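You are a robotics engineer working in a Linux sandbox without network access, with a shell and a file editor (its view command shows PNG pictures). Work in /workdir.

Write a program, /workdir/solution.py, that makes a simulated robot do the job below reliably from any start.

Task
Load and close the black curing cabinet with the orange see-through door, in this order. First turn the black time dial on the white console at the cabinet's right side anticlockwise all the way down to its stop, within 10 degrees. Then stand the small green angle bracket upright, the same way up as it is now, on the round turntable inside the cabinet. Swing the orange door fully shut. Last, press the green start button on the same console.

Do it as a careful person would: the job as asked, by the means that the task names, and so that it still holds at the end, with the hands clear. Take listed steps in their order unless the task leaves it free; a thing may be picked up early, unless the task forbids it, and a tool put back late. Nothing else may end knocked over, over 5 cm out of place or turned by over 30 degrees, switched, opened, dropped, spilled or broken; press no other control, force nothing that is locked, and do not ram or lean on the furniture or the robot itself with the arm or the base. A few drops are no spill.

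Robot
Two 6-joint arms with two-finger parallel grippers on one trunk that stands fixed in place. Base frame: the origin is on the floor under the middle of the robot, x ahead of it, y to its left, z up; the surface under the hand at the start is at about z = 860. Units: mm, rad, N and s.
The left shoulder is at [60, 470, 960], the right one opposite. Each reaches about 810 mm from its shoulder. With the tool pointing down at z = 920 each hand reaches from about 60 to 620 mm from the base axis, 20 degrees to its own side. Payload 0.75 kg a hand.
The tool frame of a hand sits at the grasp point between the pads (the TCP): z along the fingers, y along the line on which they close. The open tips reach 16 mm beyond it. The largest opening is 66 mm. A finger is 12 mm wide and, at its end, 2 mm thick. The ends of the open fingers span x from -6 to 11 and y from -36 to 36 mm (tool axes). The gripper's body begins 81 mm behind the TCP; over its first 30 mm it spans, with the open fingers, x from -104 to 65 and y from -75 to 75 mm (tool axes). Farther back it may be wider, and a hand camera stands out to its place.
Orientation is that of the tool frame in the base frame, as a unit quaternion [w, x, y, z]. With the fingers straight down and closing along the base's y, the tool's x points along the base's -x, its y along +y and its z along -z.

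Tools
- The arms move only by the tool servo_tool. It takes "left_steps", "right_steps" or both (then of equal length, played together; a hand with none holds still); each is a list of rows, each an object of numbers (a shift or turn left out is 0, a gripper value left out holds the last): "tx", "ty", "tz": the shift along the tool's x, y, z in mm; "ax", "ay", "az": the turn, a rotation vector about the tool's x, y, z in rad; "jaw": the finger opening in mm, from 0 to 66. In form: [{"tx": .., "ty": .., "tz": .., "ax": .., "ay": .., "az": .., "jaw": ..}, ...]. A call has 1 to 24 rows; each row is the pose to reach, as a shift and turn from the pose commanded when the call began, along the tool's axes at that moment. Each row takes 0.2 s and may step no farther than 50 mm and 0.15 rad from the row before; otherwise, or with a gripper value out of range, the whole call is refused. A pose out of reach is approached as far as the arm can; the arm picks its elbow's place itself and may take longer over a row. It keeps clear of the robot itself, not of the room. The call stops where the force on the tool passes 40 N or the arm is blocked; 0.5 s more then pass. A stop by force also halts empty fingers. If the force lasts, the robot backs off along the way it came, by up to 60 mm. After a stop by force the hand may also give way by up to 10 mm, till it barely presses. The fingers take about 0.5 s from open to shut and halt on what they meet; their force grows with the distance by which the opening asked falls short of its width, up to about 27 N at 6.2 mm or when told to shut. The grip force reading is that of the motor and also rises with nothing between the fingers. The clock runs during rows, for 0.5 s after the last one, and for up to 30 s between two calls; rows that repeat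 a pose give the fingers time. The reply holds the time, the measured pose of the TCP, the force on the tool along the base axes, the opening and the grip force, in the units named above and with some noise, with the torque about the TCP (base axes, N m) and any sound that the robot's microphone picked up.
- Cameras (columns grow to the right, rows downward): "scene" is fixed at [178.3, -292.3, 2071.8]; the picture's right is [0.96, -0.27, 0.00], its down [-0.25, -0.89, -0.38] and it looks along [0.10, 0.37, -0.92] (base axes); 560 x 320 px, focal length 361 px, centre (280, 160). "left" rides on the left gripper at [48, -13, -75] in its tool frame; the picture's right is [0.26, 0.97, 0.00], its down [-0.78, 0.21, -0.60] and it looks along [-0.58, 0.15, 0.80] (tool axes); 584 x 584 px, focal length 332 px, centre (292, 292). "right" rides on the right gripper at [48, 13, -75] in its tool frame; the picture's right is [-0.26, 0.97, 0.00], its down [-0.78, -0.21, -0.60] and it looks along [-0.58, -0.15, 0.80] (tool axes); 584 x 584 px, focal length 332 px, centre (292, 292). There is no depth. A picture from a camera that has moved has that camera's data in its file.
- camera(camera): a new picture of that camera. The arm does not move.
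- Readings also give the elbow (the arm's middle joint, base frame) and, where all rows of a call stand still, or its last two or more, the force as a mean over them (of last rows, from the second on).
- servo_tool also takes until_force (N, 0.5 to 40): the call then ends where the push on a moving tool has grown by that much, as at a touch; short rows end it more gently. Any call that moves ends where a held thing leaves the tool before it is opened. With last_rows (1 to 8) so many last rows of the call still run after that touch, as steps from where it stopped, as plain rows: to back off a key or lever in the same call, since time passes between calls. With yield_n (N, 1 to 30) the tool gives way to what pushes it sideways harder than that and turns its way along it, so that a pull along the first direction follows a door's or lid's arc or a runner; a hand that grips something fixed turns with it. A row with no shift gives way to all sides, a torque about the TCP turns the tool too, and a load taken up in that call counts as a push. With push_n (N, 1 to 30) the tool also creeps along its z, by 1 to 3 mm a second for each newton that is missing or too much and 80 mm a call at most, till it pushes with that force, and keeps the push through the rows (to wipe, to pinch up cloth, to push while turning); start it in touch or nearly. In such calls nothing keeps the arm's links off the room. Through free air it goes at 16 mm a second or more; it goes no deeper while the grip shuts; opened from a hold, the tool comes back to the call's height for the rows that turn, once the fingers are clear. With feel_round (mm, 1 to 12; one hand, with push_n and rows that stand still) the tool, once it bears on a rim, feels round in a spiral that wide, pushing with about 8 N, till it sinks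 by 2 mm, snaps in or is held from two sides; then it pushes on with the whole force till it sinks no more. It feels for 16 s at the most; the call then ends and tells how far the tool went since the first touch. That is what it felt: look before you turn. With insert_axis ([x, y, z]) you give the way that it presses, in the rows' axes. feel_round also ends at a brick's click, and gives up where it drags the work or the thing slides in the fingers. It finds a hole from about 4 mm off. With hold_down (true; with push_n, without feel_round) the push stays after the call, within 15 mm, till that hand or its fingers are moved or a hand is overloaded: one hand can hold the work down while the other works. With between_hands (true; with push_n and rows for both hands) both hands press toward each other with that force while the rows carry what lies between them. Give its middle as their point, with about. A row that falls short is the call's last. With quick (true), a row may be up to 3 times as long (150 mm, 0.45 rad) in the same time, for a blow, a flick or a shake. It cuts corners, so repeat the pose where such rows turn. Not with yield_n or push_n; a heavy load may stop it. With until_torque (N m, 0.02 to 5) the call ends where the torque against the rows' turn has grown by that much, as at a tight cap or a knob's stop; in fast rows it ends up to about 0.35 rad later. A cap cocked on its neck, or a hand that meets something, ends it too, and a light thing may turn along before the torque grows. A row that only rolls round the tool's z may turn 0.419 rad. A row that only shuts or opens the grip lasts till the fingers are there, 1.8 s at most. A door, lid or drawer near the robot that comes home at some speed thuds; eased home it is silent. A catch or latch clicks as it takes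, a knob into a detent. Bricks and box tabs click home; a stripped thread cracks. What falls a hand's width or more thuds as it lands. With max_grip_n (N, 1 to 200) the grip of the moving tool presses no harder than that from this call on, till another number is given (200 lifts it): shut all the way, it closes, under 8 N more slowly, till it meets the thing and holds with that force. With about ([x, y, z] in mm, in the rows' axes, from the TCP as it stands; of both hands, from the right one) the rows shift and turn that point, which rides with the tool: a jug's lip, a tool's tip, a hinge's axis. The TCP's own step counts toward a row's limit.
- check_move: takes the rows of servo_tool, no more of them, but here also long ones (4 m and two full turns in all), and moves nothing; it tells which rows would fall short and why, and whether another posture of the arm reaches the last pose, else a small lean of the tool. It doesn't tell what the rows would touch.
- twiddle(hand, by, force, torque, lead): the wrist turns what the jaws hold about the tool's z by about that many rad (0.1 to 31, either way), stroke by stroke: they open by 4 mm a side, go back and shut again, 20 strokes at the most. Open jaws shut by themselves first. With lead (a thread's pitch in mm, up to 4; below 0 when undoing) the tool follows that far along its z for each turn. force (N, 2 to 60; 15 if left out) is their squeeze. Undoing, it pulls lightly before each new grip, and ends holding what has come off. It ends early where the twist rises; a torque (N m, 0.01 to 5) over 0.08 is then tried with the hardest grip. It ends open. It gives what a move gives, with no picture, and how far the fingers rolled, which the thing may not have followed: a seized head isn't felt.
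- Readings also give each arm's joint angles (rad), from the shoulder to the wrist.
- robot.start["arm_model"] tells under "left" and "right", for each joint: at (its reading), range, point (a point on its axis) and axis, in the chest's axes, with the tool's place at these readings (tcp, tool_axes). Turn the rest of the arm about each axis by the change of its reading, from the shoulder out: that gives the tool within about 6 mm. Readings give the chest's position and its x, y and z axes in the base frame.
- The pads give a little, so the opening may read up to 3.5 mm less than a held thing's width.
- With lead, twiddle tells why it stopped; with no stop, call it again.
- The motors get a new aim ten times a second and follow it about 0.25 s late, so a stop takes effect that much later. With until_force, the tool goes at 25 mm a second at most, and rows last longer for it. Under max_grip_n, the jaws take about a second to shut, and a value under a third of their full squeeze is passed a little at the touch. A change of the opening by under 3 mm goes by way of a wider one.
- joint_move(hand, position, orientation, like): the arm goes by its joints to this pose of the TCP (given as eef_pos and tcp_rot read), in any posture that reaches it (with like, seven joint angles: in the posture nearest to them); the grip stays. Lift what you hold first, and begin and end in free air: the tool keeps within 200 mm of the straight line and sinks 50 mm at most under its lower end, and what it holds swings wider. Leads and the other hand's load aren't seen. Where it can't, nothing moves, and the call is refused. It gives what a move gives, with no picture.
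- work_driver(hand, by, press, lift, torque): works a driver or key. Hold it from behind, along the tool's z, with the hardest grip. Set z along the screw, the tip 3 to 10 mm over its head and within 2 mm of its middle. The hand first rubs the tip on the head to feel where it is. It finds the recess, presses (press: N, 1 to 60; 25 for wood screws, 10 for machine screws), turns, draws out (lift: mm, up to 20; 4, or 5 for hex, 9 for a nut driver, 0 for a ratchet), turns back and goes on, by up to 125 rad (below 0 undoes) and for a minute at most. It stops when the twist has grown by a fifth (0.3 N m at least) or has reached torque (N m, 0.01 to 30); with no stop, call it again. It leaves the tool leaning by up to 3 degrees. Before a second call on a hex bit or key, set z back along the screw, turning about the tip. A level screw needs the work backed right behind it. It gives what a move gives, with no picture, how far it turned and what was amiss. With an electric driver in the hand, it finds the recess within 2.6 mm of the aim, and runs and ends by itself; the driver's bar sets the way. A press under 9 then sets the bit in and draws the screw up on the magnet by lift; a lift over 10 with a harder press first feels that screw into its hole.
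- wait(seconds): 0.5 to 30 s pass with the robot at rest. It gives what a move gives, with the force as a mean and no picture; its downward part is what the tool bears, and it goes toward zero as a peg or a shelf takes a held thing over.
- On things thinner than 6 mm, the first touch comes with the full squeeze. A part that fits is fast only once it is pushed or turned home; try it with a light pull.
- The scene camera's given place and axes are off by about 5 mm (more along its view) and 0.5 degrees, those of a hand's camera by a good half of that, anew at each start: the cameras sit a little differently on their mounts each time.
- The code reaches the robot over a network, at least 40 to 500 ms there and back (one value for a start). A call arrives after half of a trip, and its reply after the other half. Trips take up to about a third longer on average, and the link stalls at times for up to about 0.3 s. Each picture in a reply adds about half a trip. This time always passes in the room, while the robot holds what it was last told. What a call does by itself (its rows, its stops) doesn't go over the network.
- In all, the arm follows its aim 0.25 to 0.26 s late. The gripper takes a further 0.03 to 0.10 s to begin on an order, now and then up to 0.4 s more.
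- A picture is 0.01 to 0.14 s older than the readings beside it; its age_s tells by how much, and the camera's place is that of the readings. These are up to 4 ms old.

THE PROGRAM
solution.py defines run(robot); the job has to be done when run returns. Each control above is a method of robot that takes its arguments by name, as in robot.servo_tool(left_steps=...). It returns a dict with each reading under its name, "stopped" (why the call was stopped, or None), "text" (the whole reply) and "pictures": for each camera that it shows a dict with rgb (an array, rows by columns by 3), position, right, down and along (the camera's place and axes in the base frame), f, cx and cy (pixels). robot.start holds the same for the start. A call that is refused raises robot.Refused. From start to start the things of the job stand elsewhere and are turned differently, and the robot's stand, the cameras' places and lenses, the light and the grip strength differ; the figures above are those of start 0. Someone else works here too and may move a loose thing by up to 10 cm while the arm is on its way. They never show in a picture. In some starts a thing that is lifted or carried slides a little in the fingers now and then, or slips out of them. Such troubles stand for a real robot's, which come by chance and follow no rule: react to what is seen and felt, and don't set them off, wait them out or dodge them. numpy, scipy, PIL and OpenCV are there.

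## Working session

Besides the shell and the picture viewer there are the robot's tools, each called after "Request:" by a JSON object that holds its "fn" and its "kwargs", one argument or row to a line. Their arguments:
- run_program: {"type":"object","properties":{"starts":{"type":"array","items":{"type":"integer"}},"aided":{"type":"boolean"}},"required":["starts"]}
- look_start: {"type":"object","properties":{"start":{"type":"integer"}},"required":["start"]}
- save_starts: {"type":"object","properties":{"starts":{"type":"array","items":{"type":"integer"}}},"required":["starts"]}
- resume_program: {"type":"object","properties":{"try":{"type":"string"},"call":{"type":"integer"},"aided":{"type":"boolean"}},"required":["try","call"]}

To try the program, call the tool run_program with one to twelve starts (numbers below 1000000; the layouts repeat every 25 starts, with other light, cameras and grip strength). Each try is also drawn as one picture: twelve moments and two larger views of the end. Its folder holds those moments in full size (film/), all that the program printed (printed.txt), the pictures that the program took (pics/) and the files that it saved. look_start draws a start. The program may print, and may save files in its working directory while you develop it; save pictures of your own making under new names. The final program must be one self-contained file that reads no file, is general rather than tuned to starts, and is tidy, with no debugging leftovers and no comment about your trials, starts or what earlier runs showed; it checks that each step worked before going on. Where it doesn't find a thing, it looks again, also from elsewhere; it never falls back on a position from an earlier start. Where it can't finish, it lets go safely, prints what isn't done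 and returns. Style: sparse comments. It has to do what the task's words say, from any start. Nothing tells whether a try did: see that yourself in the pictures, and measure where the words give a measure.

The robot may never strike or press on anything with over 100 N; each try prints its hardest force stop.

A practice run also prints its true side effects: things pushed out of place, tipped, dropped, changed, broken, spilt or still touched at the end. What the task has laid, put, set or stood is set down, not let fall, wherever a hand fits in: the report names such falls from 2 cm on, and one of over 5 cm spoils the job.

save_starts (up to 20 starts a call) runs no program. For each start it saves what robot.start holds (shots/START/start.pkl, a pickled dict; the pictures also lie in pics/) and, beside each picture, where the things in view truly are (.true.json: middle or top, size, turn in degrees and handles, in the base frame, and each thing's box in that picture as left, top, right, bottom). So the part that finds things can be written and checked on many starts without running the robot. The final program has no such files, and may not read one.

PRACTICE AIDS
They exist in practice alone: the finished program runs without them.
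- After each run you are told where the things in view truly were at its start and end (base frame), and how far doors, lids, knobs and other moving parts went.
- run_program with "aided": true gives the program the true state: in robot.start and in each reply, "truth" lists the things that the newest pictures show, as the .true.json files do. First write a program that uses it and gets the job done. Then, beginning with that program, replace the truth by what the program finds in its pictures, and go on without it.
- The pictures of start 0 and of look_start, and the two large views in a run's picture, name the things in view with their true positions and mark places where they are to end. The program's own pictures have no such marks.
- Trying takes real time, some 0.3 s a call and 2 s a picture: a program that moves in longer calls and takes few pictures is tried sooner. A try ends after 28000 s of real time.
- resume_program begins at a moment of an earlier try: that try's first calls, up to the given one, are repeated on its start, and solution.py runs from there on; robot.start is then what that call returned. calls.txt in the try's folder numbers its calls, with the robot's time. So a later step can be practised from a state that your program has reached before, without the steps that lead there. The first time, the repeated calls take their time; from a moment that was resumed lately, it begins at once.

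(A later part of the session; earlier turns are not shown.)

Request:
{"fn": "run_program", "kwargs": {
  "starts": [100,124,107,105,108,109,110,111]
}}

```text
start 100: the program ran to its end; ended at 312 s after 182 calls; force stops 0; side effects: none; picture: runs/014_start100/film.png
truly, at the start (base frame, mm): curing cabinet time dial middle [534.0, 40.0, 925.0], turned to 100.0 degrees (shut 0.0, open 100.0); resin bracket middle [455.0, -194.0, 878.0], turned -143.0 degrees; curing cabinet turntable plate top [630.0, 260.0, 882.0], turned -90.0 degrees; curing cabinet door middle [386.0, 396.0, 991.0], turned to 100.0 degrees (shut 0.0, open 105.0); resin bracket middle [395.0, 353.0, 878.0], turned -95.0 degrees; silicone mould middle [400.0, -530.0, 879.0], turned -90.0 degrees; vacuum chamber pump switch middle [513.0, -525.0, 925.0], turned to -0.0 degrees (shut 0.0, open 44.0); silicone mould middle [400.0, -640.0, 879.0], turned -85.0 degrees; vacuum chamber vent dial middle [555.0, -433.0, 931.0], turned to 90.0 degrees (shut 0.0, open 90.0); resin bracket middle [395.0, 533.0, 878.0], turned -88.0 degrees; curing cabinet turntable middle [630.0, 260.0, 878.0], turned to 0.0 degrees (shut 0.0, open 360.0); vacuum chamber lid middle [621.0, -320.0, 977.0], turned to -0.0 degrees (shut 0.0, open 92.0); filament dryer heat dial middle [541.0, 600.0, 921.0], turned to -0.0 degrees (shut 0.0, open 100.0)
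truly, at the end (base frame, mm): curing cabinet time dial middle [534.0, 40.0, 925.0], turned to -0.0 degrees (shut 0.0, open 100.0); curing cabinet door middle [509.0, 256.0, 991.0], turned to -0.0 degrees (shut 0.0, open 105.0); curing cabinet start button middle [538.0, -27.0, 921.0], slid to -0.0 (shut 0.0, open 3.0); resin bracket middle [395.0, 533.0, 878.0], turned -88.0 degrees; silicone mould middle [400.0, -530.0, 879.0], turned -90.0 degrees; resin bracket middle [397.0, 354.0, 878.0], turned -93.0 degrees; vacuum chamber pump switch middle [513.0, -525.0, 925.0], turned to -0.0 degrees (shut 0.0, open 44.0); silicone mould middle [400.0, -640.0, 879.0], turned -85.0 degrees; vacuum chamber vent dial middle [555.0, -433.0, 931.0], turned to 90.0 degrees (shut 0.0, open 90.0); filament dryer heat dial middle [541.0, 600.0, 921.0], turned to -0.0 degrees (shut 0.0, open 100.0)
truly, parts that move: curing cabinet time dial turns from 0 (shut) to 100 (open) degrees: 100 at the start, -0 to 100 on the way, -0 at the end; curing cabinet door turns from 0 (shut) to 105 (open) degrees: 100 at the start, -0 to 100 on the way, -0 at the end; vacuum chamber pump switch turns from 0 (shut) to 44 (open) degrees: -0 at the start, -0 to -0 on the way, -0 at the end; vacuum chamber vent dial turns from 0 (shut) to 90 (open) degrees: 90 at the start, 90 to 90 on the way, 90 at the end; curing cabinet turntable turns from 0 (shut) to 360 (open) degrees: 0 at the start, 0 to 160.7 on the way, 160.7 at the end; vacuum chamber lid turns from 0 (shut) to 92 (open) degrees: -0 at the start, -0 to -0 on the way, -0 at the end; filament dryer heat dial turns from 0 (shut) to 100 (open) degrees: -0 at the start, -0 to -0 on the way, -0 at the end; curing cabinet start button slides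 from 0 (shut) to 3 (open) mm: -0 at the start, -0 to 3 on the way, -0 at the end

start 124: the program ran to its end; ended at 240 s after 148 calls; force stops 0; side effects: none; picture: runs/014_start124/film.png
truly, at the start (base frame, mm): curing cabinet time dial middle [534.0, -260.0, 925.0], turned to 100.0 degrees (shut 0.0, open 100.0); resin bracket middle [381.0, -329.0, 878.0], turned 114.0 degrees; curing cabinet turntable plate top [630.0, -40.0, 882.0], turned -90.0 degrees; curing cabinet door middle [386.0, 96.0, 991.0], turned to 100.0 degrees (shut 0.0, open 105.0); curing cabinet start button middle [538.0, -327.0, 921.0], slid to -0.0 (shut 0.0, open 3.0); resin bracket middle [395.0, -12.0, 878.0], turned -95.0 degrees; resin bracket middle [395.0, 168.0, 878.0], turned -88.0 degrees; filament dryer start button middle [544.0, 233.0, 917.0], slid to -0.0 (shut 0.0, open 3.0); filament dryer heat dial middle [541.0, 300.0, 921.0], turned to -0.0 degrees (shut 0.0, open 100.0); curing cabinet turntable middle [630.0, -40.0, 878.0], turned to 0.0 degrees (shut 0.0, open 360.0); vacuum chamber lid middle [621.0, -620.0, 977.0], turned to -0.0 degrees (shut 0.0, open 92.0)
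truly, at the end (base frame, mm): curing cabinet time dial middle [534.0, -260.0, 925.0], turned to -0.0 degrees (shut 0.0, open 100.0); curing cabinet turntable plate top [630.0, -40.0, 882.0], turned 60.0 degrees; curing cabinet door middle [509.0, -44.0, 991.0], turned to -0.0 degrees (shut 0.0, open 105.0); curing cabinet start button middle [538.0, -327.0, 921.0], slid to -0.0 (shut 0.0, open 3.0); filament spool middle [405.0, 620.0, 885.0], turned -90.0 degrees; filament dryer power switch middle [535.0, 367.0, 920.0], turned to -0.0 degrees (shut 0.0, open 44.0)
truly, parts that move: curing cabinet time dial turns from 0 (shut) to 100 (open) degrees: 100 at the start, -0 to 100 on the way, -0 at the end; curing cabinet door turns from 0 (shut) to 105 (open) degrees: 100 at the start, -0 to 100 on the way, -0 at the end; curing cabinet start button slides from 0 (shut) to 3 (open) mm: -0 at the start, -0 to 3 on the way, -0 at the end; filament dryer start button slides from 0 (shut) to 3 (open) mm: -0 at the start, -0 to -0 on the way, -0 at the end; filament dryer heat dial turns from 0 (shut) to 100 (open) degrees: -0 at the start, -0 to -0 on the way, -0 at the end; curing cabinet turntable turns from 0 (shut) to 360 (open) degrees: 0 at the start, -2.6 to 150.4 on the way, 150.4 at the end; vacuum chamber lid turns from 0 (shut) to 92 (open) degrees: -0 at the start, -0 to -0 on the way, -0 at the end; filament dryer power switch turns from 0 (shut) to 44 (open) degrees: -0 at the start, -0 to -0 on the way, -0 at the end

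start 107: the program ran to its end; ended at 195 s after 109 calls; force stops 0; side effects: none; picture: runs/014_start107/film.png
truly, at the start (base frame, mm): curing cabinet time dial middle [484.0, -10.0, 925.0], turned to 100.0 degrees (shut 0.0, open 100.0); resin bracket middle [311.0, -47.0, 878.0], turned -97.0 degrees; curing cabinet turntable plate top [580.0, 210.0, 882.0], turned -90.0 degrees; curing cabinet door middle [336.0, 346.0, 991.0], turned to 100.0 degrees (shut 0.0, open 105.0); vacuum chamber pump switch middle [463.0, -575.0, 925.0], turned to -0.0 degrees (shut 0.0, open 44.0); silicone mould middle [350.0, -690.0, 879.0], turned -85.0 degrees; silicone mould middle [350.0, -580.0, 879.0], turned -90.0 degrees; insert press lever middle [505.0, -923.0, 1118.0], turned to -0.0 degrees (shut 0.0, open 72.0); motor mount middle [345.0, -920.0, 870.0], turned -94.0 degrees; resin bracket middle [345.0, 470.0, 878.0], turned -95.0 degrees; vacuum chamber lid middle [571.0, -370.0, 977.0], turned to -0.0 degrees (shut 0.0, open 92.0); curing cabinet turntable middle [580.0, 210.0, 878.0], turned to 0.0 degrees (shut 0.0, open 360.0); filament dryer start button middle [494.0, 483.0, 917.0], slid to -0.0 (shut 0.0, open 3.0); filament dryer heat dial middle [491.0, 550.0, 921.0], turned to -0.0 degrees (shut 0.0, open 100.0); vacuum chamber cord middle [756.0, -583.0, 871.0]
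truly, at the end (base frame, mm): curing cabinet time dial middle [484.0, -10.0, 925.0], turned to -0.0 degrees (shut 0.0, open 100.0); curing cabinet door middle [459.0, 206.0, 991.0], turned to -0.0 degrees (shut 0.0, open 105.0); curing cabinet start button middle [488.0, -77.0, 921.0], slid to -0.0 (shut 0.0, open 3.0); resin bracket middle [345.0, 470.0, 878.0], turned -95.0 degrees; silicone mould middle [350.0, -580.0, 879.0], turned -90.0 degrees; vacuum chamber pump switch middle [463.0, -575.0, 925.0], turned to -0.0 degrees (shut 0.0, open 44.0); vacuum chamber vent dial middle [505.0, -483.0, 931.0], turned to 90.0 degrees (shut 0.0, open 90.0); filament dryer start button middle [494.0, 483.0, 917.0], slid to -0.0 (shut 0.0, open 3.0); filament dryer heat dial middle [491.0, 550.0, 921.0], turned to -0.0 degrees (shut 0.0, open 100.0); vacuum chamber lid middle [571.0, -370.0, 977.0], turned to -0.0 degrees (shut 0.0, open 92.0); silicone mould middle [350.0, -690.0, 879.0], turned -85.0 degrees
truly, parts that move: curing cabinet time dial turns from 0 (shut) to 100 (open) degrees: 100 at the start, -0 to 100 on the way, -0 at the end; curing cabinet door turns from 0 (shut) to 105 (open) degrees: 100 at the start, -0 to 100 on the way, -0 at the end; vacuum chamber pump switch turns from 0 (shut) to 44 (open) degrees: -0 at the start, -0 to -0 on the way, -0 at the end; insert press lever turns from 0 (shut) to 72 (open) degrees: -0 at the start, -0 to -0 on the way, -0 at the end; vacuum chamber lid turns from 0 (shut) to 92 (open) degrees: -0 at the start, -0 to -0 on the way, -0 at the end; curing cabinet turntable turns from 0 (shut) to 360 (open) degrees: 0 at the start, -0.2 to 144.6 on the way, 144.6 at the end; filament dryer start button slides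 from 0 (shut) to 3 (open) mm: -0 at the start, -0 to -0 on the way, -0 at the end; filament dryer heat dial turns from 0 (shut) to 100 (open) degrees: -0 at the start, -0 to -0 on the way, -0 at the end
Trying again: the right arm stopped: out of reach.

start 105: the program ran to its end; ended at 182 s after 115 calls; force stops 0; side effects: none; picture: runs/014_start105/film.png
truly, at the start (base frame, mm): curing cabinet time dial middle [484.0, -210.0, 925.0], turned to 100.0 degrees (shut 0.0, open 100.0); resin bracket middle [371.0, -26.0, 878.0], turned 15.0 degrees; curing cabinet turntable plate top [580.0, 10.0, 882.0], turned -90.0 degrees; curing cabinet door middle [336.0, 146.0, 991.0], turned to 100.0 degrees (shut 0.0, open 105.0); curing cabinet start button middle [488.0, -277.0, 921.0], slid to -0.0 (shut 0.0, open 3.0); curing cabinet power switch middle [486.0, -143.0, 931.0], turned to 44.0 degrees (shut 0.0, open 44.0); resin bracket middle [345.0, 355.0, 878.0], turned -95.0 degrees; filament dryer heat dial middle [491.0, 350.0, 921.0], turned to -0.0 degrees (shut 0.0, open 100.0); curing cabinet turntable middle [580.0, 10.0, 878.0], turned to 0.0 degrees (shut 0.0, open 360.0)
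truly, at the end (base frame, mm): resin bracket middle [597.0, -19.0, 900.0], turned -108.0 degrees; curing cabinet turntable plate top [580.0, 10.0, 882.0], turned 60.0 degrees; curing cabinet door middle [459.0, 6.0, 991.0], turned to -0.0 degrees (shut 0.0, open 105.0); resin bracket middle [345.0, 355.0, 878.0], turned -95.0 degrees; filament dryer heat dial middle [491.0, 350.0, 921.0], turned to -0.0 degrees (shut 0.0, open 100.0); vacuum chamber lid middle [571.0, -570.0, 977.0], turned to -0.0 degrees (shut 0.0, open 92.0); filament dryer lid middle [577.0, 565.0, 951.0], turned to -0.0 degrees (shut 0.0, open 92.0); vacuum chamber vent dial middle [505.0, -683.0, 931.0], turned to 90.0 degrees (shut 0.0, open 90.0)
truly, parts that move: curing cabinet time dial turns from 0 (shut) to 100 (open) degrees: 100 at the start, -0 to 100 on the way, -0 at the end; curing cabinet door turns from 0 (shut) to 105 (open) degrees: 100 at the start, -0 to 100 on the way, -0 at the end; curing cabinet start button slides from 0 (shut) to 3 (open) mm: -0 at the start, -0 to 3 on the way, -0 at the end; curing cabinet power switch turns from 0 (shut) to 44 (open) degrees: 44 at the start, 44 to 44 on the way, 44 at the end; filament dryer heat dial turns from 0 (shut) to 100 (open) degrees: -0 at the start, -0 to -0 on the way, -0 at the end; curing cabinet turntable turns from 0 (shut) to 360 (open) degrees: 0 at the start, -2.9 to 144.2 on the way, 144.2 at the end; filament dryer lid turns from 0 (shut) to 92 (open) degrees: -0 at the start, -0 to -0 on the way, -0 at the end; insert press lever turns from 0 (shut) to 72 (open) degrees: -0 at the start, -0 to -0 on the way, -0 at the end

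start 108: the program ran to its end; ended at 156 s after 92 calls; force stops 0; side effects: none; picture: runs/014_start108/film.png
truly, at the start (base frame, mm): curing cabinet time dial middle [484.0, -310.0, 925.0], turned to 100.0 degrees (shut 0.0, open 100.0); resin bracket middle [339.0, -149.0, 878.0], turned -69.0 degrees; curing cabinet door middle [336.0, 46.0, 991.0], turned to 100.0 degrees (shut 0.0, open 105.0); curing cabinet start button middle [488.0, -377.0, 921.0], slid to -0.0 (shut 0.0, open 3.0); filament dryer lid middle [577.0, 465.0, 951.0], turned to -0.0 degrees (shut 0.0, open 92.0); resin bracket middle [345.0, 408.0, 878.0], turned -88.0 degrees; filament spool middle [355.0, 570.0, 885.0], turned -90.0 degrees; filament dryer power switch middle [484.0, 317.0, 920.0], turned to -0.0 degrees (shut 0.0, open 44.0); curing cabinet power switch middle [486.0, -243.0, 931.0], turned to 44.0 degrees (shut 0.0, open 44.0); filament dryer heat dial middle [491.0, 250.0, 921.0], turned to -0.0 degrees (shut 0.0, open 100.0); filament printer stop button middle [457.0, 717.0, 927.0], slid to -0.0 (shut 0.0, open 3.0); vacuum chamber lid middle [571.0, -670.0, 977.0], turned to -0.0 degrees (shut 0.0, open 92.0); resin bracket middle [345.0, 228.0, 878.0], turned -95.0 degrees; filament printer start button middle [457.0, 780.0, 927.0], slid to -0.0 (shut 0.0, open 3.0); filament printer power switch middle [447.0, 842.0, 926.0], turned to -0.0 degrees (shut 0.0, open 44.0); curing cabinet cord middle [761.0, -318.0, 872.0]
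truly, at the end (base frame, mm): curing cabinet time dial middle [484.0, -310.0, 925.0], turned to -0.0 degrees (shut 0.0, open 100.0); curing cabinet door middle [459.0, -94.0, 991.0], turned to -0.0 degrees (shut 0.0, open 105.0); curing cabinet start button middle [488.0, -377.0, 921.0], slid to -0.0 (shut 0.0, open 3.0); resin bracket middle [345.0, 408.0, 878.0], turned -88.0 degrees; filament spool middle [355.0, 570.0, 885.0], turned -90.0 degrees; filament dryer power switch middle [484.0, 317.0, 920.0], turned to -0.0 degrees (shut 0.0, open 44.0); filament dryer lid middle [577.0, 465.0, 951.0], turned to -0.0 degrees (shut 0.0, open 92.0); resin bracket middle [345.0, 228.0, 878.0], turned -95.0 degrees; filament printer stop button middle [457.0, 717.0, 927.0], slid to -0.0 (shut 0.0, open 3.0); filament dryer heat dial middle [491.0, 250.0, 921.0], turned to -0.0 degrees (shut 0.0, open 100.0); vacuum chamber lid middle [571.0, -670.0, 977.0], turned to -0.0 degrees (shut 0.0, open 92.0)
truly, parts that move: curing cabinet time dial turns from 0 (shut) to 100 (open) degrees: 100 at the start, -0 to 100 on the way, -0 at the end; curing cabinet door turns from 0 (shut) to 105 (open) degrees: 100 at the start, -0 to 100 on the way, -0 at the end; curing cabinet start button slides from 0 (shut) to 3 (open) mm: -0 at the start, -0 to 3 on the way, -0 at the end; filament dryer lid turns from 0 (shut) to 92 (open) degrees: -0 at the start, -0 to -0 on the way, -0 at the end; filament dryer power switch turns from 0 (shut) to 44 (open) degrees: -0 at the start, -0 to -0 on the way, -0 at the end; curing cabinet power switch turns from 0 (shut) to 44 (open) degrees: 44 at the start, 44 to 44 on the way, 44 at the end; filament dryer heat dial turns from 0 (shut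) to 100 (open) degrees: -0 at the start, -0 to -0 on the way, -0 at the end; filament printer stop button slides from 0 (shut) to 3 (open) mm: -0 at the start, -0 to -0 on the way, -0 at the end

start 109: the program ran to its end; ended at 163 s after 112 calls; force stops 0; side effects: none; picture: runs/014_start109/film.png
truly, at the start (base frame, mm): curing cabinet time dial middle [584.0, -310.0, 925.0], turned to 100.0 degrees (shut 0.0, open 100.0); resin bracket middle [497.0, -268.0, 878.0], turned 109.0 degrees; curing cabinet turntable plate top [680.0, -90.0, 882.0], turned -90.0 degrees; curing cabinet door middle [436.0, 46.0, 991.0], turned to 100.0 degrees (shut 0.0, open 105.0); curing cabinet start button middle [588.0, -377.0, 921.0], slid to -0.0 (shut 0.0, open 3.0); resin bracket middle [445.0, 192.0, 878.0], turned -95.0 degrees; curing cabinet power switch middle [586.0, -243.0, 931.0], turned to 44.0 degrees (shut 0.0, open 44.0); filament dryer start button middle [594.0, 183.0, 917.0], slid to -0.0 (shut 0.0, open 3.0); filament dryer heat dial middle [591.0, 250.0, 921.0], turned to -0.0 degrees (shut 0.0, open 100.0); resin bracket middle [445.0, 372.0, 878.0], turned -88.0 degrees
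truly, at the end (base frame, mm): curing cabinet time dial middle [584.0, -310.0, 925.0], turned to -0.0 degrees (shut 0.0, open 100.0); curing cabinet turntable plate top [680.0, -90.0, 882.0], turned 68.0 degrees; curing cabinet door middle [559.0, -94.0, 991.0], turned to -0.0 degrees (shut 0.0, open 105.0); curing cabinet start button middle [588.0, -377.0, 921.0], slid to -0.0 (shut 0.0, open 3.0); filament spool middle [455.0, 570.0, 885.0], turned -90.0 degrees; resin bracket middle [445.0, 372.0, 878.0], turned -88.0 degrees
truly, parts that move: curing cabinet time dial turns from 0 (shut) to 100 (open) degrees: 100 at the start, -0 to 100 on the way, -0 at the end; curing cabinet door turns from 0 (shut) to 105 (open) degrees: 100 at the start, -0 to 100 on the way, -0 at the end; curing cabinet start button slides from 0 (shut) to 3 (open) mm: -0 at the start, -0 to 3 on the way, -0 at the end; curing cabinet power switch turns from 0 (shut) to 44 (open) degrees: 44 at the start, 44 to 44 on the way, 44 at the end; filament dryer start button slides from 0 (shut) to 3 (open) mm: -0 at the start, -0 to -0 on the way, -0 at the end; filament dryer heat dial turns from 0 (shut) to 100 (open) degrees: -0 at the start, -0 to -0 on the way, -0 at the end; vacuum chamber lid turns from 0 (shut) to 92 (open) degrees: -0 at the start, -0 to -0 on the way, -0 at the end; curing cabinet turntable turns from 0 (shut) to 360 (open) degrees: 0 at the start, -2.4 to 155 on the way, 155 at the end

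start 110: the program ran to its end; ended at 182 s after 91 calls; force stops 0; side effects: none; picture: runs/014_start110/film.png
truly, at the start (base frame, mm): curing cabinet time dial middle [484.0, -210.0, 925.0], turned to 100.0 degrees (shut 0.0, open 100.0); resin bracket middle [369.0, -230.0, 878.0], turned -162.0 degrees; curing cabinet turntable plate top [580.0, 10.0, 882.0], turned -90.0 degrees; curing cabinet door middle [336.0, 146.0, 991.0], turned to 100.0 degrees (shut 0.0, open 105.0); curing cabinet start button middle [488.0, -277.0, 921.0], slid to -0.0 (shut 0.0, open 3.0); curing cabinet power switch middle [486.0, -143.0, 931.0], turned to 44.0 degrees (shut 0.0, open 44.0); vacuum chamber lid middle [571.0, -570.0, 977.0], turned to -0.0 degrees (shut 0.0, open 92.0); curing cabinet turntable middle [580.0, 10.0, 878.0], turned to 0.0 degrees (shut 0.0, open 360.0)
truly, at the end (base frame, mm): curing cabinet time dial middle [484.0, -210.0, 925.0], turned to -0.0 degrees (shut 0.0, open 100.0); curing cabinet turntable plate top [580.0, 10.0, 882.0], turned 63.0 degrees; curing cabinet door middle [459.0, 6.0, 991.0], turned to -0.0 degrees (shut 0.0, open 105.0); curing cabinet start button middle [488.0, -277.0, 921.0], slid to -0.0 (shut 0.0, open 3.0); resin bracket middle [345.0, 443.0, 878.0], turned -88.0 degrees; filament dryer heat dial middle [491.0, 350.0, 921.0], turned to -0.0 degrees (shut 0.0, open 100.0); filament spool middle [355.0, 670.0, 885.0], turned -90.0 degrees; resin bracket middle [345.0, 263.0, 878.0], turned -95.0 degrees; vacuum chamber lid middle [571.0, -570.0, 977.0], turned to -0.0 degrees (shut 0.0, open 92.0); filament dryer start button middle [494.0, 283.0, 917.0], slid to -0.0 (shut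 0.0, open 3.0); filament dryer lid middle [577.0, 565.0, 951.0], turned to -0.0 degrees (shut 0.0, open 92.0); vacuum chamber vent dial middle [505.0, -683.0, 931.0], turned to 90.0 degrees (shut 0.0, open 90.0)
truly, parts that move: curing cabinet time dial turns from 0 (shut) to 100 (open) degrees: 100 at the start, -0 to 100 on the way, -0 at the end; curing cabinet door turns from 0 (shut) to 105 (open) degrees: 100 at the start, -0 to 100 on the way, -0 at the end; curing cabinet start button slides from 0 (shut) to 3 (open) mm: -0 at the start, -0 to 3 on the way, -0 at the end; curing cabinet power switch turns from 0 (shut) to 44 (open) degrees: 44 at the start, 44 to 44 on the way, 44 at the end; vacuum chamber lid turns from 0 (shut) to 92 (open) degrees: -0 at the start, -0 to -0 on the way, -0 at the end; curing cabinet turntable turns from 0 (shut) to 360 (open) degrees: 0 at the start, -0.4 to 152.7 on the way, 152.7 at the end; filament dryer lid turns from 0 (shut) to 92 (open) degrees: -0 at the start, -0 to -0 on the way, -0 at the end; print bench motor mount drawer slides from 0 (shut) to 328 (open) mm: 0 at the start, 0 to 0 on the way, 0 at the end

start 111: the program ran to its end; ended at 154 s after 99 calls; force stops 1, the hardest at 40 N; side effects: none; picture: runs/014_start111/film.png
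truly, at the start (base frame, mm): curing cabinet time dial middle [534.0, -260.0, 925.0], turned to 100.0 degrees (shut 0.0, open 100.0); resin bracket middle [383.0, -336.0, 878.0], turned -20.0 degrees; curing cabinet turntable plate top [630.0, -40.0, 882.0], turned -90.0 degrees; curing cabinet door middle [386.0, 96.0, 991.0], turned to 100.0 degrees (shut 0.0, open 105.0); curing cabinet start button middle [538.0, -327.0, 921.0], slid to -0.0 (shut 0.0, open 3.0); curing cabinet power switch middle [536.0, -193.0, 931.0], turned to 44.0 degrees (shut 0.0, open 44.0); curing cabinet turntable middle [630.0, -40.0, 878.0], turned to 0.0 degrees (shut 0.0, open 360.0); resin bracket middle [395.0, 396.0, 878.0], turned -88.0 degrees
truly, at the end (base frame, mm): curing cabinet time dial middle [534.0, -260.0, 925.0], turned to 0.3 degrees (shut 0.0, open 100.0); curing cabinet turntable plate top [630.0, -40.0, 882.0], turned 58.0 degrees; curing cabinet door middle [509.0, -44.0, 991.0], turned to -0.0 degrees (shut 0.0, open 105.0); curing cabinet start button middle [538.0, -327.0, 921.0], slid to -0.0 (shut 0.0, open 3.0); resin bracket middle [395.0, 396.0, 878.0], turned -88.0 degrees; filament dryer power switch middle [534.0, 367.0, 920.0], turned to -0.0 degrees (shut 0.0, open 44.0)
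truly, parts that move: curing cabinet time dial turns from 0 (shut) to 100 (open) degrees: 100 at the start, -0 to 100 on the way, 0.3 at the end; curing cabinet door turns from 0 (shut) to 105 (open) degrees: 100 at the start, -0 to 100 on the way, -0 at the end; curing cabinet start button slides from 0 (shut) to 3 (open) mm: -0 at the start, -0 to 3 on the way, -0 at the end; curing cabinet power switch turns from 0 (shut) to 44 (open) degrees: 44 at the start, 44 to 44 on the way, 44 at the end; curing cabinet turntable turns from 0 (shut) to 360 (open) degrees: 0 at the start, -4.8 to 148.4 on the way, 148.4 at the end; filament dryer power switch turns from 0 (shut) to 44 (open) degrees: -0 at the start, -0 to -0 on the way, -0 at the end; vacuum chamber lid turns from 0 (shut) to 92 (open) degrees: -0 at the start, -0 to -0 on the way, -0 at the end; print bench motor mount drawer slides from 0 (shut) to 328 (open) mm: 0 at the start, 0 to 0 on the way, 0 at the end
Trying again: the right arm stopped: out of reach.
Trying again: the right arm stopped: stopped in row 2 (right hand): the force on the tool passed its limit at 40 N (the readings are from after the stop); the commanded pose is now the measured one.
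```

```bash
cd /workdir && ls && python dev/sum.py 014 2>&1 | head -150
```

```text
dev
pics
runs
shots
solution.py
src
start0
014_start100 {'l': ['536.2', '33.6', '857.1', '0.92'], 'r': ['551.3', '39.9', '861.5', '0.88']} Fmax34 
   | dial49.5 w9.2 dial-49.2 | door99.5 (-146,311 h-6 m0.56) (-87,-232 h-52 m0.16) 
   Pr16.6 grasp[2] goal[-140. -60. 0.] h-30.0 door97.0 (-87,-235 h-53 m0.40) 
   Pr16.6 grasp[2] goal[-140. -60. 0.] h-30.0 (-88,-234 h-53 m0.13) (-88,-234 h-53 m0.12) w49.1 H0.13/0.6 (-141,-57 h-30 m0.14) 
   Pl16.6 grasp[0] goal[ 76. 220. 22.] h0.0 (-137,-55 h-28 m0.22) (-138,-55 h-28 m0.17) w49.4 H0.27/4.5 H0.18/1.2 (79,218 h4 m0.95) | door96.5 (-144,311 h-4 m0.51) (-144,311 h-5 m0.53) 
   Pl19.3 grasp[9] goal[-143.6 245.6 0. ] h-5.0 (-146,316 h-4 m0.47) (-146,315 h-3 m0.48) w35.6 (-146,246 h-5 m0.37) 
   Pl18.8 grasp[0] goal[-140. 65. 0.] h0.0 (-142,247 h-5 m0.41) (-142,246 h-5 m0.57) w49.1 H0.28/1.6 (-139,66 h0 m0.28) dial-49.8 door0.0 dial-49.3 c0.21 | (-141,63 h-1 m0.36) 
   Pl12.2 grasp[0] goal[-145.7 314.7 0. ] h-3.2 (-140,66 h-0 m0.38) (-140,66 h-1 m0.38) w49.2 H0.31/2.1 (-140,316 h-2 m0.55) | dial-48.9 c0.48 |
014_start105 {'r': ['496.8', '-209.', '859.6', '0.98']} Fmax39 
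   L- L- L- | dial50.6 w8.9 dial-49.4 | door100.5 (-120,183 h106 m0.50) 
   Pr16.6 grasp[3] goal[-140. 65. 0.] h120.0 (-119,183 h105 m0.24) (-120,183 h105 m0.24) w49.4 H0.19/1.9 (-140,62 h120 m0.17) 
   Pr16.6 grasp[4] goal[ 58. 234. 22.] h-170.0 (-141,64 h120 m0.18) (-141,64 h120 m0.17) w49.1 H0.21/0.4 H0.09/0.1 (57,238 h-168 m0.39) | door99.5 dial-49.5 door16.0 door0.0 dial-50.0 c0.19 | | dial-49.6 c0.25 |
014_start107 {'r': ['497.2', '-12.8', '857.8', '0.95'], 'l': ['496.6', '-11.6', '857.3', '0.90']} Fmax33 
   | dial50.0 w8.8 
   !grip: Trouble the right arm stopped: out of reach dial-49.3 | door101.5 (-182,-38 h-8 m0.37) 
   Pl16.6 grasp[0] goal[ 76. 220. 22.] h0.0 door100.0 (-182,-37 h-8 m0.29) 
   Pl16.6 grasp[0] goal[ 76. 220. 22.] h0.0 (-181,-37 h-7 m0.14) (-182,-37 h-7 m0.28) w49.2 H0.22/0.4 H0.17/1.3 (76,220 h0 m0.29) | door100.0 dial-49.1 door0.0 dial-49.6 c0.17 | | dial-49.7 c0.19 |
014_start108 {'r': ['482.', '-310.1', '858.7', '0.60']} Fmax31 
   | dial51.2 w9.0 dial-49.5 | door99.0 (-153,160 h22 m0.39) 
   Pr16.6 grasp[0] goal[ 76. 220. 22.] h0.0 (-154,161 h21 m0.18) (-154,160 h21 m0.13) w49.1 H0.28/1.6 H0.48/1.5 (76,217 h1 m0.34) | door100.0 dial-50.0 door21.0 door0.0 dial-50.7 c0.14 | | dial-50.7 c0.45 |
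014_start109 {'r': ['597.', '-313.9', '858.6', '0.73']} Fmax30 
   | dial49.7 w8.8 dial-48.8 | door100.5 (-94,41 h-161 m0.30) 
   Pr16.6 grasp[6] goal[-140. 200. 0.] h180.0 (-95,42 h-161 m0.34) (-95,43 h-161 m0.40) w49.0 H0.12/0.7 (-137,201 h-179 m0.37) 
   Pr16.6 grasp[4] goal[ 58. 234. 22.] h-170.0 (-136,202 h-179 m0.50) (-138,202 h-179 m0.47) w49.5 H0.26/1.3 H0.07/0.4 (56,236 h-162 m0.68) | door100.5 dial-49.6 door30.0 door0.0 dial-49.9 c0.19 | | dial-48.9 c0.43 |
014_start110 {'r': ['487.1', '-207.3', '858.5', '0.88']} Fmax35 
   | dial50.8 w8.9 dial-49.2 | door99.0 (-124,-22 h-72 m0.28) 
   Pr16.6 grasp[0] goal[ 70. 232. 22.] h20.0 (-122,-23 h-74 m0.32) (-122,-23 h-73 m0.28) w49.1 H0.29/1.2 H0.12/2.2 (67,234 h19 m0.27) | door99.0 dial-47.1 door20.5 door0.0 dial-49.7 c0.17 | | dial-49.8 c0.47 |
014_start111 {'r': ['547.6', '-261.7', '861.6', '0.77']} Fmax33 
   | dial50.3 w27.9 
   !grip: Trouble the right arm stopped: out of reach dial-49.1 | door100.0 (-161,-80 h71 m0.34) 
   Pr16.6 grasp[4] goal[ 58. 234. 22.] h-170.0 (-164,-82 h75 m0.69) (-165,-81 h69 m0.61) w49.3 H0.17/2.0 H0.06/0.4 (60,235 h-174 m0.60) | door98.5 dial-49.6 door13.5 door0.5 dial-49.7 c0.18 | | 
   !follow: Trouble the right arm stopped: stopped in row 2 (right hand): the force on the tool passed its limit at 40 N (the reading dial-49.1 c0.44 |
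014_start124 {'r': ['541.', '-261.1', '860.1', '1.00']} Fmax33 
   | dial50.7 w8.8 dial-49.5 | door100.5 (-147,248 h-4 m0.46) (-162,-70 h-156 m0.36) 
   Pr16.3 grasp[7] goal[-140. 65. 0.] h180.0 (-162,-70 h-157 m0.25) (-162,-70 h-157 m0.25) w48.9 H0.28/3.7 (-138,65 h-180 m0.24) 
   Pr16.3 grasp[4] goal[ 64. 220. 22.] h180.0 (-138,66 h180 m0.17) (-137,65 h-180 m0.35) w48.9 H0.36/1.0 H0.06/0.4 (67,218 h178 m0.52) | door100.0 (-147,247 h-5 m0.31) (-147,247 h-5 m0.33) 
   Pr20.0 grasp[0] goal[-140. 65. 0.] h0.0 (-146,248 h-5 m0.29) (-147,248 h-5 m0.39) w48.8 H0.32/5.4 (-137,66 h-0 m0.18) dial-50.8 door19.5 door0.0 dial-50.9 c0.25 | (-137,67 h-0 m0.27) 
   Pr20.0 grasp[0] goal[-146.6 247.8 0. ] h-4.8 (-137,68 h-0 m0.42) (-138,68 h0 m0.30) w49.2 H0.81/0.6 (-144,245 h-6 m0.30) | dial-49.2 c0.44 |
```

```bash
cd /workdir && wc -l src/*.py dev/harness.py && cat dev/build.sh && cat src/a_geometry.py src/c_arm.py
```

```text
  167 src/a_geometry.py
  297 src/b_vision.py
  237 src/c_arm.py
  182 src/d_cell.py
  471 src/e_job.py
   64 dev/harness.py
 1418 total
#!/bin/bash
cd /workdir
cat src/a_geometry.py src/b_vision.py src/c_arm.py src/d_cell.py src/e_job.py > /tmp/sol.py
cp /tmp/sol.py solution.py
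if [ "$1" != "final" ]; then cat dev/harness.py >> solution.py; fi
"""Sets the curing cabinet's dial, loads the green bracket, shuts the door and starts the cure.

Places are 4x4 poses in the cabinet's frame: its origin is on the bench under the dial's pivot, x points
into the cabinet, y to its left and z up. The console's face serves as a target on which each arm learns
where the cabinet stands and how far its joints are from their readings.
"""
from collections import namedtuple
from contextlib import contextmanager, suppress
from functools import partial
from itertools import product

import cv2
import numpy as np
from scipy.ndimage import map_coordinates
from scipy.optimize import least_squares
from scipy.spatial.transform import Rotation

DEG = np.pi / 180
X, Y, Z = 0, 1, 2


class Trouble(Exception):
    """A step did not go as planned."""


class Hopeless(Exception):
    """A step cannot be done, and trying again could do harm."""


def spin(axis, angle):
    angle = np.asarray(angle, float)
    pose = np.tile(np.eye(4), angle.shape + (1, 1))
    i, j = (axis + 1) % 3, (axis + 2) % 3
    pose[..., i, i] = pose[..., j, j] = np.cos(angle)
    pose[..., j, i] = np.sin(angle)
    pose[..., i, j] = -np.sin(angle)
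    return pose


def shift(x, y, z):
    offset = np.stack(np.broadcast_arrays(x, y, z), -1)
    pose = np.tile(np.eye(4), offset.shape[:-1] + (1, 1))
    pose[..., :3, 3] = offset
    return pose


def pose_of(turn, place=(0, 0, 0)):
    pose = shift(*place)
    pose[:3, :3] = Rotation.from_rotvec(turn).as_matrix()
    return pose


def turn_of(pose):
    return Rotation.from_matrix(pose[..., :3, :3]).as_rotvec()


def nudge(pose, change):
    """Turns a pose about its own origin and shifts it, both in the outer frame's axes."""
    moved = pose_of(change[:3]) @ pose
    moved[:3, 3] = pose[:3, 3] + change[3:]
    return moved


def difference(pose, other):
    return np.r_[turn_of(pose @ inv(other)), pose[:3, 3] - other[:3, 3]]


def apply(pose, points):
    points = np.asarray(points, float)
    if points.ndim == 1:
        return pose[..., :3, :3] @ points + pose[..., :3, 3]
    return points @ np.swapaxes(pose[..., :3, :3], -1, -2) + pose[..., None, :3, 3]


def pointing(yaw, pitch, roll=0.0):
    """A tool whose fingers point along the compass direction yaw, pitch below level."""
    return spin(Z, yaw) @ spin(Y, np.pi / 2 + np.asarray(pitch)) @ spin(Z, roll)


def between(first, last):
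    change = difference(last, first)
    count = int(max(norm(change[3:]) / 8, norm(change[:3]) / 0.05)) + 2
    return np.array([nudge(first, change * part) for part in np.linspace(0, 1, count)])


def heading_of(pose):
    return np.arctan2(pose[..., 1, 0], pose[..., 0, 0])


def wrap(angle):
    return (angle + np.pi) % (2 * np.pi) - np.pi


def block(low, high, pose=np.eye(4)):
    low, high = np.array(low, float), np.array(high, float)
    return inv(pose @ shift(*(low + high) / 2)), (high - low) / 2


def distance(points, blocks):
    into, half = (np.array(column, np.float32) for column in zip(*blocks))
    local = into[:, :3, :3] @ points.reshape(-1, 3).T.astype(np.float32) + into[:, :3, 3:]
    outside = np.maximum(np.abs(local) - half[..., None], 0)
    return np.sqrt((outside * outside).sum(1).min(0)).reshape(points.shape[:-1])


inv, norm = np.linalg.inv, np.linalg.norm

BENCH_HEIGHT = 860.0
BENCH_EDGE = -232.0

# The console's face: origin at the dial's pivot, x to the right, y up the slope, z out of the face.
PANEL = shift(0, 0, 58) @ spin(Z, -90 * DEG) @ spin(X, 48 * DEG)
FACE = (-97.0, 97.0, -38.0, 92.3)
DISPLAY = (-77.9, 53.7, 42.7, 75.4)
SWITCH_PLATE = (-77.4, -57.7, -11.9, 11.9)
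BUTTON = np.array([67.6, 0.0, 7.5])
RIB_TOP = 25.0
DIAL_STOP = -50 * DEG

PLATE = np.array([88.0, 220.0, 22.0])
HINGE = np.array([-36.0, 338.0, 0.0])
DOOR_WIDTH, DOOR_BOTTOM, DOOR_TOP = 236.0, 13.0, 249.0

# A bracket: origin under its middle, x toward its upright leg, y along its length.
BRACKET = np.array([(x, y, z) for y in (-24.6, 24.6) for x, z in
                    ((-17.6, 0.4), (17.6, 0.4), (17.6, 35.6), (13.2, 35.6), (-17.6, 4.8))])

SUPPORTS = [block((-900, -1500, -200), (900, 1500, 0)),
            block((-27, 100, 0), (205, 340, 12)),
            block((3, 135, 0), (173, 305, 22))]
FURNITURE = [block((-28, 100, 0), (205, 114, 250)),
             block((-28, 326, 0), (205, 340, 250)),
             block((-28, 100, 238), (205, 340, 250)),
             block((190, 100, 0), (205, 340, 250)),
             block((-100, -41, -60), (100, 95, 0), PANEL),
             block((-28, -112, 0), (130, 100, 28)),
             block((62, -100, 0), (130, 100, 130)),
             block((-78, -12, 0), (-57, 18, 24), PANEL),
             block((-36, -1500, 0), (400, -236, 12)),
             block((-18, -412, 0), (195, -304, 150)),
             block((12, -440, 0), (170, -277, 150)),
             block((38, -465, 0), (400, -252, 150)),
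             block((-48, -1500, 0), (400, -430, 170)),
             block((-35, 390, 0), (400, 1500, 135)),
             block((-20, -1500, 560), (400, 1500, 900)),
             block((240, -1500, 0), (400, 1500, 900))]
CONTROLS = [block((-15, -15, 0), (15, 15, RIB_TOP), PANEL), block((56, -12, 0), (80, 12, 8), PANEL)]


def door_pose(angle):
    """The door's outer face lies in x = 0 of this pose and runs from the hinge along -y."""
    return shift(*HINGE) @ spin(Z, -np.asarray(angle))


DOOR = [block((0, -DOOR_WIDTH - 1, 0), (6, 0, DOOR_TOP)), block((-43, -213, 76), (0, -199, 186))]


def door_blocks(angle):
    return [(into @ inv(door_pose(angle)), half) for into, half in DOOR]


def bracket_block(pose):
    return block((-18, -25, 0), (18, 25, 36), pose)


def in_cabinet(place):
    return place[X] > -50 and 112 < place[Y] < 328


LEAN = np.arctan2(60, 300)
UPPER_ARM, FOREARM, HAND = np.hypot(60, 300), 300.0, 199.8
LIMITS = np.array([(-2.9, 2.9), (-1.7, 1.17), (0.52, 2.7), (-2.95, 2.95), (0.22, 2.17), (-2.95, 2.95)])
HOME = np.array([0, -0.5, 1.5, 0, 2.0, 0])
OPEN = 66.0
PAD = shift(3.5, 0, 6)
FINGERTIP = shift(4.4, 0, 12.4)
TIP_RADIUS = 3.0

# How far friction leaves a joint from its aim when it last moved forward and when it last moved back.
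LAG = np.array([(-5, 2, -7, -4, -6, -9), (5, 33, 17, 11, 9, 7)]) / 1000
DEAD_BAND = np.array([1.2, 1.2, 1.5, 4, 3, 6]) / 1000
JOINT_SPREAD = np.array([1.3, 1.0, 1.2, 2.5, 2.0, 2.2]) * DEG
SIGHTING_NOISE = np.diag(np.square([0.25 * DEG] * 3 + [0.8] * 3))

# Spheres (x, y, z, radius) that fill a finger from its tip back, and the rest of the hand.
FINGER_BALLS = np.array([(4.4, 0, 11, 4.5), (3, 2, 0, 8), (2, 5, -15, 12), (0, 11, -35, 17), (0, 15, -58, 21)])
HAND_BALLS = np.array([(0, y, -94, 19) for y in (-58, -30, 30, 58)]
                      + [(-82, 0, -106, 27), (-45, 0, -115, 22), (52, 13, -85, 17), (52, -13, -85, 17),
                         (0, 0, -115, 33), (0, 0, -160, 33), (0, 0, -HAND, 35)])


def links(joints):
    """The poses of upper arm, forearm and tool, from the shoulder."""
    q = np.moveaxis(joints, -1, 0)
    upper = spin(Z, q[0]) @ spin(Y, q[1] + LEAN)
    fore = upper @ shift(0, 0, UPPER_ARM) @ spin(Y, q[2] - LEAN)
    wrist = spin(Z, q[3]) @ spin(Y, q[4]) @ spin(Z, q[5])
    return upper, fore, fore @ shift(0, 0, FOREARM) @ wrist @ shift(0, 0, HAND)


def joints_for(tool):
    wrist = apply(tool, (0, 0, -HAND))
    span = norm(wrist, axis=-1)
    swing, rise = np.arctan2(wrist[..., Y], wrist[..., X]), np.arccos(wrist[..., Z] / span)
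    at_shoulder, at_wrist = (np.arccos(np.clip((near ** 2 + span ** 2 - far ** 2) / (2 * near * span), -1, 1))
                             for near, far in ((UPPER_ARM, FOREARM), (FOREARM, UPPER_ARM)))
    rest = spin(Y, -rise - at_wrist) @ spin(Z, -swing) @ tool
    return np.stack([swing, rise - at_shoulder - LEAN, at_shoulder + at_wrist + LEAN,
                     np.arctan2(rest[..., 1, 2], rest[..., 0, 2]), np.arccos(np.clip(rest[..., 2, 2], -1, 1)),
                     np.arctan2(rest[..., 2, 1], -rest[..., 2, 0])], -1)


def sweep(first, last):
    return np.linspace(first, last, int(np.abs(last - first).max() / 0.04) + 2)


def strides(path, speed, turn):
    """The number of rows that each step of a joint path takes."""
    steps = inv(links(path[:-1])[2]) @ links(path[1:])[2]
    return np.max([norm(steps[:, :3, 3], axis=1) / speed, norm(turn_of(steps), axis=1) / turn,
                   np.abs(np.diff(path, axis=0)).max(1) / 0.16], axis=0)


def paced(path, speed):
    run = np.r_[0, np.cumsum(strides(path, speed, min(speed / 150, 0.11)) + 1e-6)]
    stops = np.linspace(0, run[-1], int(run[-1]) + 2)
    return np.stack([np.interp(stops, run, column) for column in path.T], -1)


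class Arm:
    """One arm; its joints are the readings plus the offsets learnt on the console."""

    def __init__(self, robot, side):
        self.robot, self.side = robot, side
        self.signs = np.array([-1, 1, 1, -1, 1, -1]) if side == "left" else np.ones(6)
        self.shoulder = shift(60, 470 if side == "left" else -470, 960)
        self.origin = shift(0, 0, -BENCH_HEIGHT) @ self.shoulder
        self.offsets = np.zeros(6)
        self.sightings = []
        self.calibrated = False
        self.lag = LAG.copy()
        self.jaw = OPEN
        self.held = None
        self.aim = None
        self.read(robot.start)
        turn = Rotation.from_quat(np.roll(robot.start[side + "_tcp_rot"], -1)).as_rotvec()
        tool = pose_of(turn, robot.start[side + "_eef_pos"])
        self.stated_mount = inv(tool) @ camera_pose(robot.start["pictures"][side])
        self.mount, self.mount_share = self.stated_mount, 0.5

    def read(self, reply):
        self.reply = reply
        self.readings = np.delete(reply[self.side + "_joint angles"], 2) * self.signs
        self.width = reply[self.side + "_grip_width"]

    @property
    def joints(self):
        return self.readings + self.offsets

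    @property
    def doubt(self):
        return 0 if self.calibrated else 15

    @property
    def tool(self):
        return self.tool_at(self.joints)

    def tool_at(self, joints):
        return self.origin @ links(joints)[2]

    def solve(self, poses):
        return joints_for(inv(self.origin) @ poses)

    def bearing(self, place):
        return np.arctan2(place[..., Y] - self.origin[Y, 3], place[..., X] - self.origin[X, 3])

    def slack(self, joints):
        """How far joints are from their limits, counting 0.01 rad as a millimetre."""
        readings = joints - self.offsets
        return 100 * np.minimum(readings - LIMITS[:, 0], LIMITS[:, 1] - readings).min(-1)

    def balls(self, joints, jaw, skip=0):
        """Centres and radii of spheres that fill the arm, leaving out so many from each fingertip."""
        upper, fore, tool = (self.origin @ pose for pose in links(joints))
        fingers = [(FINGER_BALLS[skip:] + (0, jaw / 2, 0, 0)) * (1, side, 1, 1) for side in (1, -1)]
        hand = np.vstack(fingers + [HAND_BALLS])
        along = np.outer(np.arange(0, 300, 45), (0, 0, 1))
        centres = np.concatenate([apply(tool, hand[:, :3]), apply(fore, along), apply(upper, along[4:])], -2)
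        return centres, np.r_[hand[:, 3], [35] * 7, [38] * 3]

    def clearance(self, joints, blocks, jaw=OPEN, skip=0):
        centres, radii = self.balls(joints, jaw, skip)
        return (distance(centres, blocks) - radii).min(-1) - 3

    def blocks(self):
        upper, fore, tool = (self.origin @ pose for pose in links(self.joints))
        return [block((-50, -50, -100), (50, 50, UPPER_ARM + 40), upper),
                block((-45, -45, -40), (45, 45, FOREARM + 40), fore),
                block((-110, -78, -HAND), (70, 78, 16), tool)]

    def resync(self):
        """Makes the commanded pose known again, without moving the arm."""
        self.aim = self.readings - self.lag.mean(0) / 2
        pose = self.shoulder @ links(self.aim)[2]
        turn = np.roll(Rotation.from_matrix(pose[:3, :3]).as_quat(), 1)
        try:
            self.read(self.robot.joint_move(hand=self.side, position=pose[:3, 3].tolist(), orientation=turn.tolist(),
                                            like=np.insert(self.aim * self.signs, 2, 0).tolist()))
        except self.robot.Refused:
            self.aim = self.readings

    def send(self, rows, **guard):
        self.read(self.robot.servo_tool(**{self.side + "_steps": rows}, **guard))
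        if self.reply["stopped"] or "out of reach" in self.reply["text"]:
            self.aim = None
            raise Trouble(f"the {self.side} arm stopped: {self.reply['stopped'] or 'out of reach'}")

    def play(self, aims, **guard):
        aims = np.vstack([np.linspace(first, last, int(count) + 2)[1:] for first, last, count in
                          zip(aims, aims[1:], strides(aims, 46, 0.14))])
        for part in np.array_split(aims, -(-len(aims) // 24)):
            steps = inv(links(self.aim)[2]) @ links(part)[2]
            self.send([dict(zip(("tx", "ty", "tz", "ax", "ay", "az"), row), jaw=self.jaw)
                       for row in np.c_[steps[:, :3, 3], turn_of(steps)].tolist()], **guard)
            self.aim = part[-1]

    def follow(self, path, speed=28, touching=False, **guard):
        """Runs along a joint path, leading each joint by what friction holds it back."""
        if self.aim is None:
            self.resync()
        path = path + np.outer(np.linspace(1, 0, len(path)), self.joints - path[0])
        path = paced(path, speed) - self.offsets
        loads = np.ones(path.shape)
        loads[:, 1] = norm(apply(links(path)[2], (0, 0, -110))[:, :2], axis=1) / 360 + 0.01
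        aims, reached, way = [self.aim], path[0], np.zeros(6)
        for point, load in zip(path[1:], loads[1:]):
            moving = np.abs(point - reached) > DEAD_BAND
            way = np.where(moving, np.sign(point - reached), way)
            reached = np.where(moving, point, reached)
            aims.append(np.where(moving, point - np.where(way > 0, *self.lag) * load, aims[-1]))
        self.play(np.array(aims), **guard)
        behind = self.readings - self.aim
        if touching or np.abs(behind - LAG.mean(0) * loads[-1]).max() > 0.045:
            self.aim = None
        else:
            seen = np.clip(behind / loads[-1], LAG - 0.012, LAG + 0.012)
            self.lag += np.array([way > 0, way < 0]) * 0.6 * (seen - self.lag)

    def settle(self, pose):
        for _ in range(3):
            error = difference(pose, self.tool)
            if norm(error[3:]) < 2 and norm(error[:3]) < 1.5 * DEG:
                return
            self.follow(sweep(self.joints, self.solve(pose)), speed=10)

    def slide(self, pose, speed=12, touching=False, **guard):
        path = self.solve(between(self.tool, pose))
        if self.slack(path).min() < -12 or np.abs(np.diff(path, axis=0)).max() > 1:
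            raise Trouble(f"the {self.side} arm cannot reach there")
        self.follow(path, speed, touching, **guard)

    def rear_up(self, height):
        """Lifts the hand from the shoulder alone, which is possible from any posture."""
        reach = norm((self.tool - self.origin)[:2, 3])
        self.follow(sweep(self.joints, self.joints - (0, max(height - self.tool[Z, 3], 10) / reach, 0, 0, 0, 0)))

    def grip(self, jaw, **guard):
        self.jaw = float(jaw)
        self.send([{"jaw": self.jaw}], **guard)

    def view(self, picture=None):
        picture = picture or self.robot.camera(camera=self.side)["pictures"][self.side]
        self.readings = joints_for(inv(self.shoulder) @ camera_pose(picture) @ inv(self.stated_mount))
        view = View(picture, None)
        if self.width > OPEN - 1.5 and self.mount_share < 0.95:
            mount, share = view.fit_mount(self.stated_mount, OPEN)
            if share > self.mount_share:
                self.mount, self.mount_share = mount, share
        view.pose = self.tool @ self.mount
        view.hide_fingers(self.mount, self.width)
        return view

    def learn(self, view):
        """Refits the arm's place and offsets if a view shows the console, and corrects that view's pose."""
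        fit = view.fit_console()
        if fit is None:
            return False
        view.pose = PANEL @ fit[0]
        self.sightings.append((self.readings, fit[0], inv(np.linalg.cholesky(fit[1] + SIGHTING_NOISE))))
        spread = np.r_[300, 300, 4, 0.6 * DEG, JOINT_SPREAD]
        guess = shift(*self.origin[:2, 3], self.shoulder[Z, 3] - BENCH_HEIGHT)

        def unpack(values):
            values = values * spread
            return guess @ shift(*values[:3]) @ spin(Z, values[3]), values[4:]

        def misses(values):
            origin, offsets = unpack(values)
            rows = [weight @ difference(inv(PANEL) @ origin @ links(readings + offsets)[2] @ self.mount, eye)
                    for readings, eye, weight in self.sightings]
            return np.concatenate(rows + [values])

        self.origin, self.offsets = unpack(least_squares(misses, np.zeros(len(spread)), max_nfev=15).x)
        return True
```

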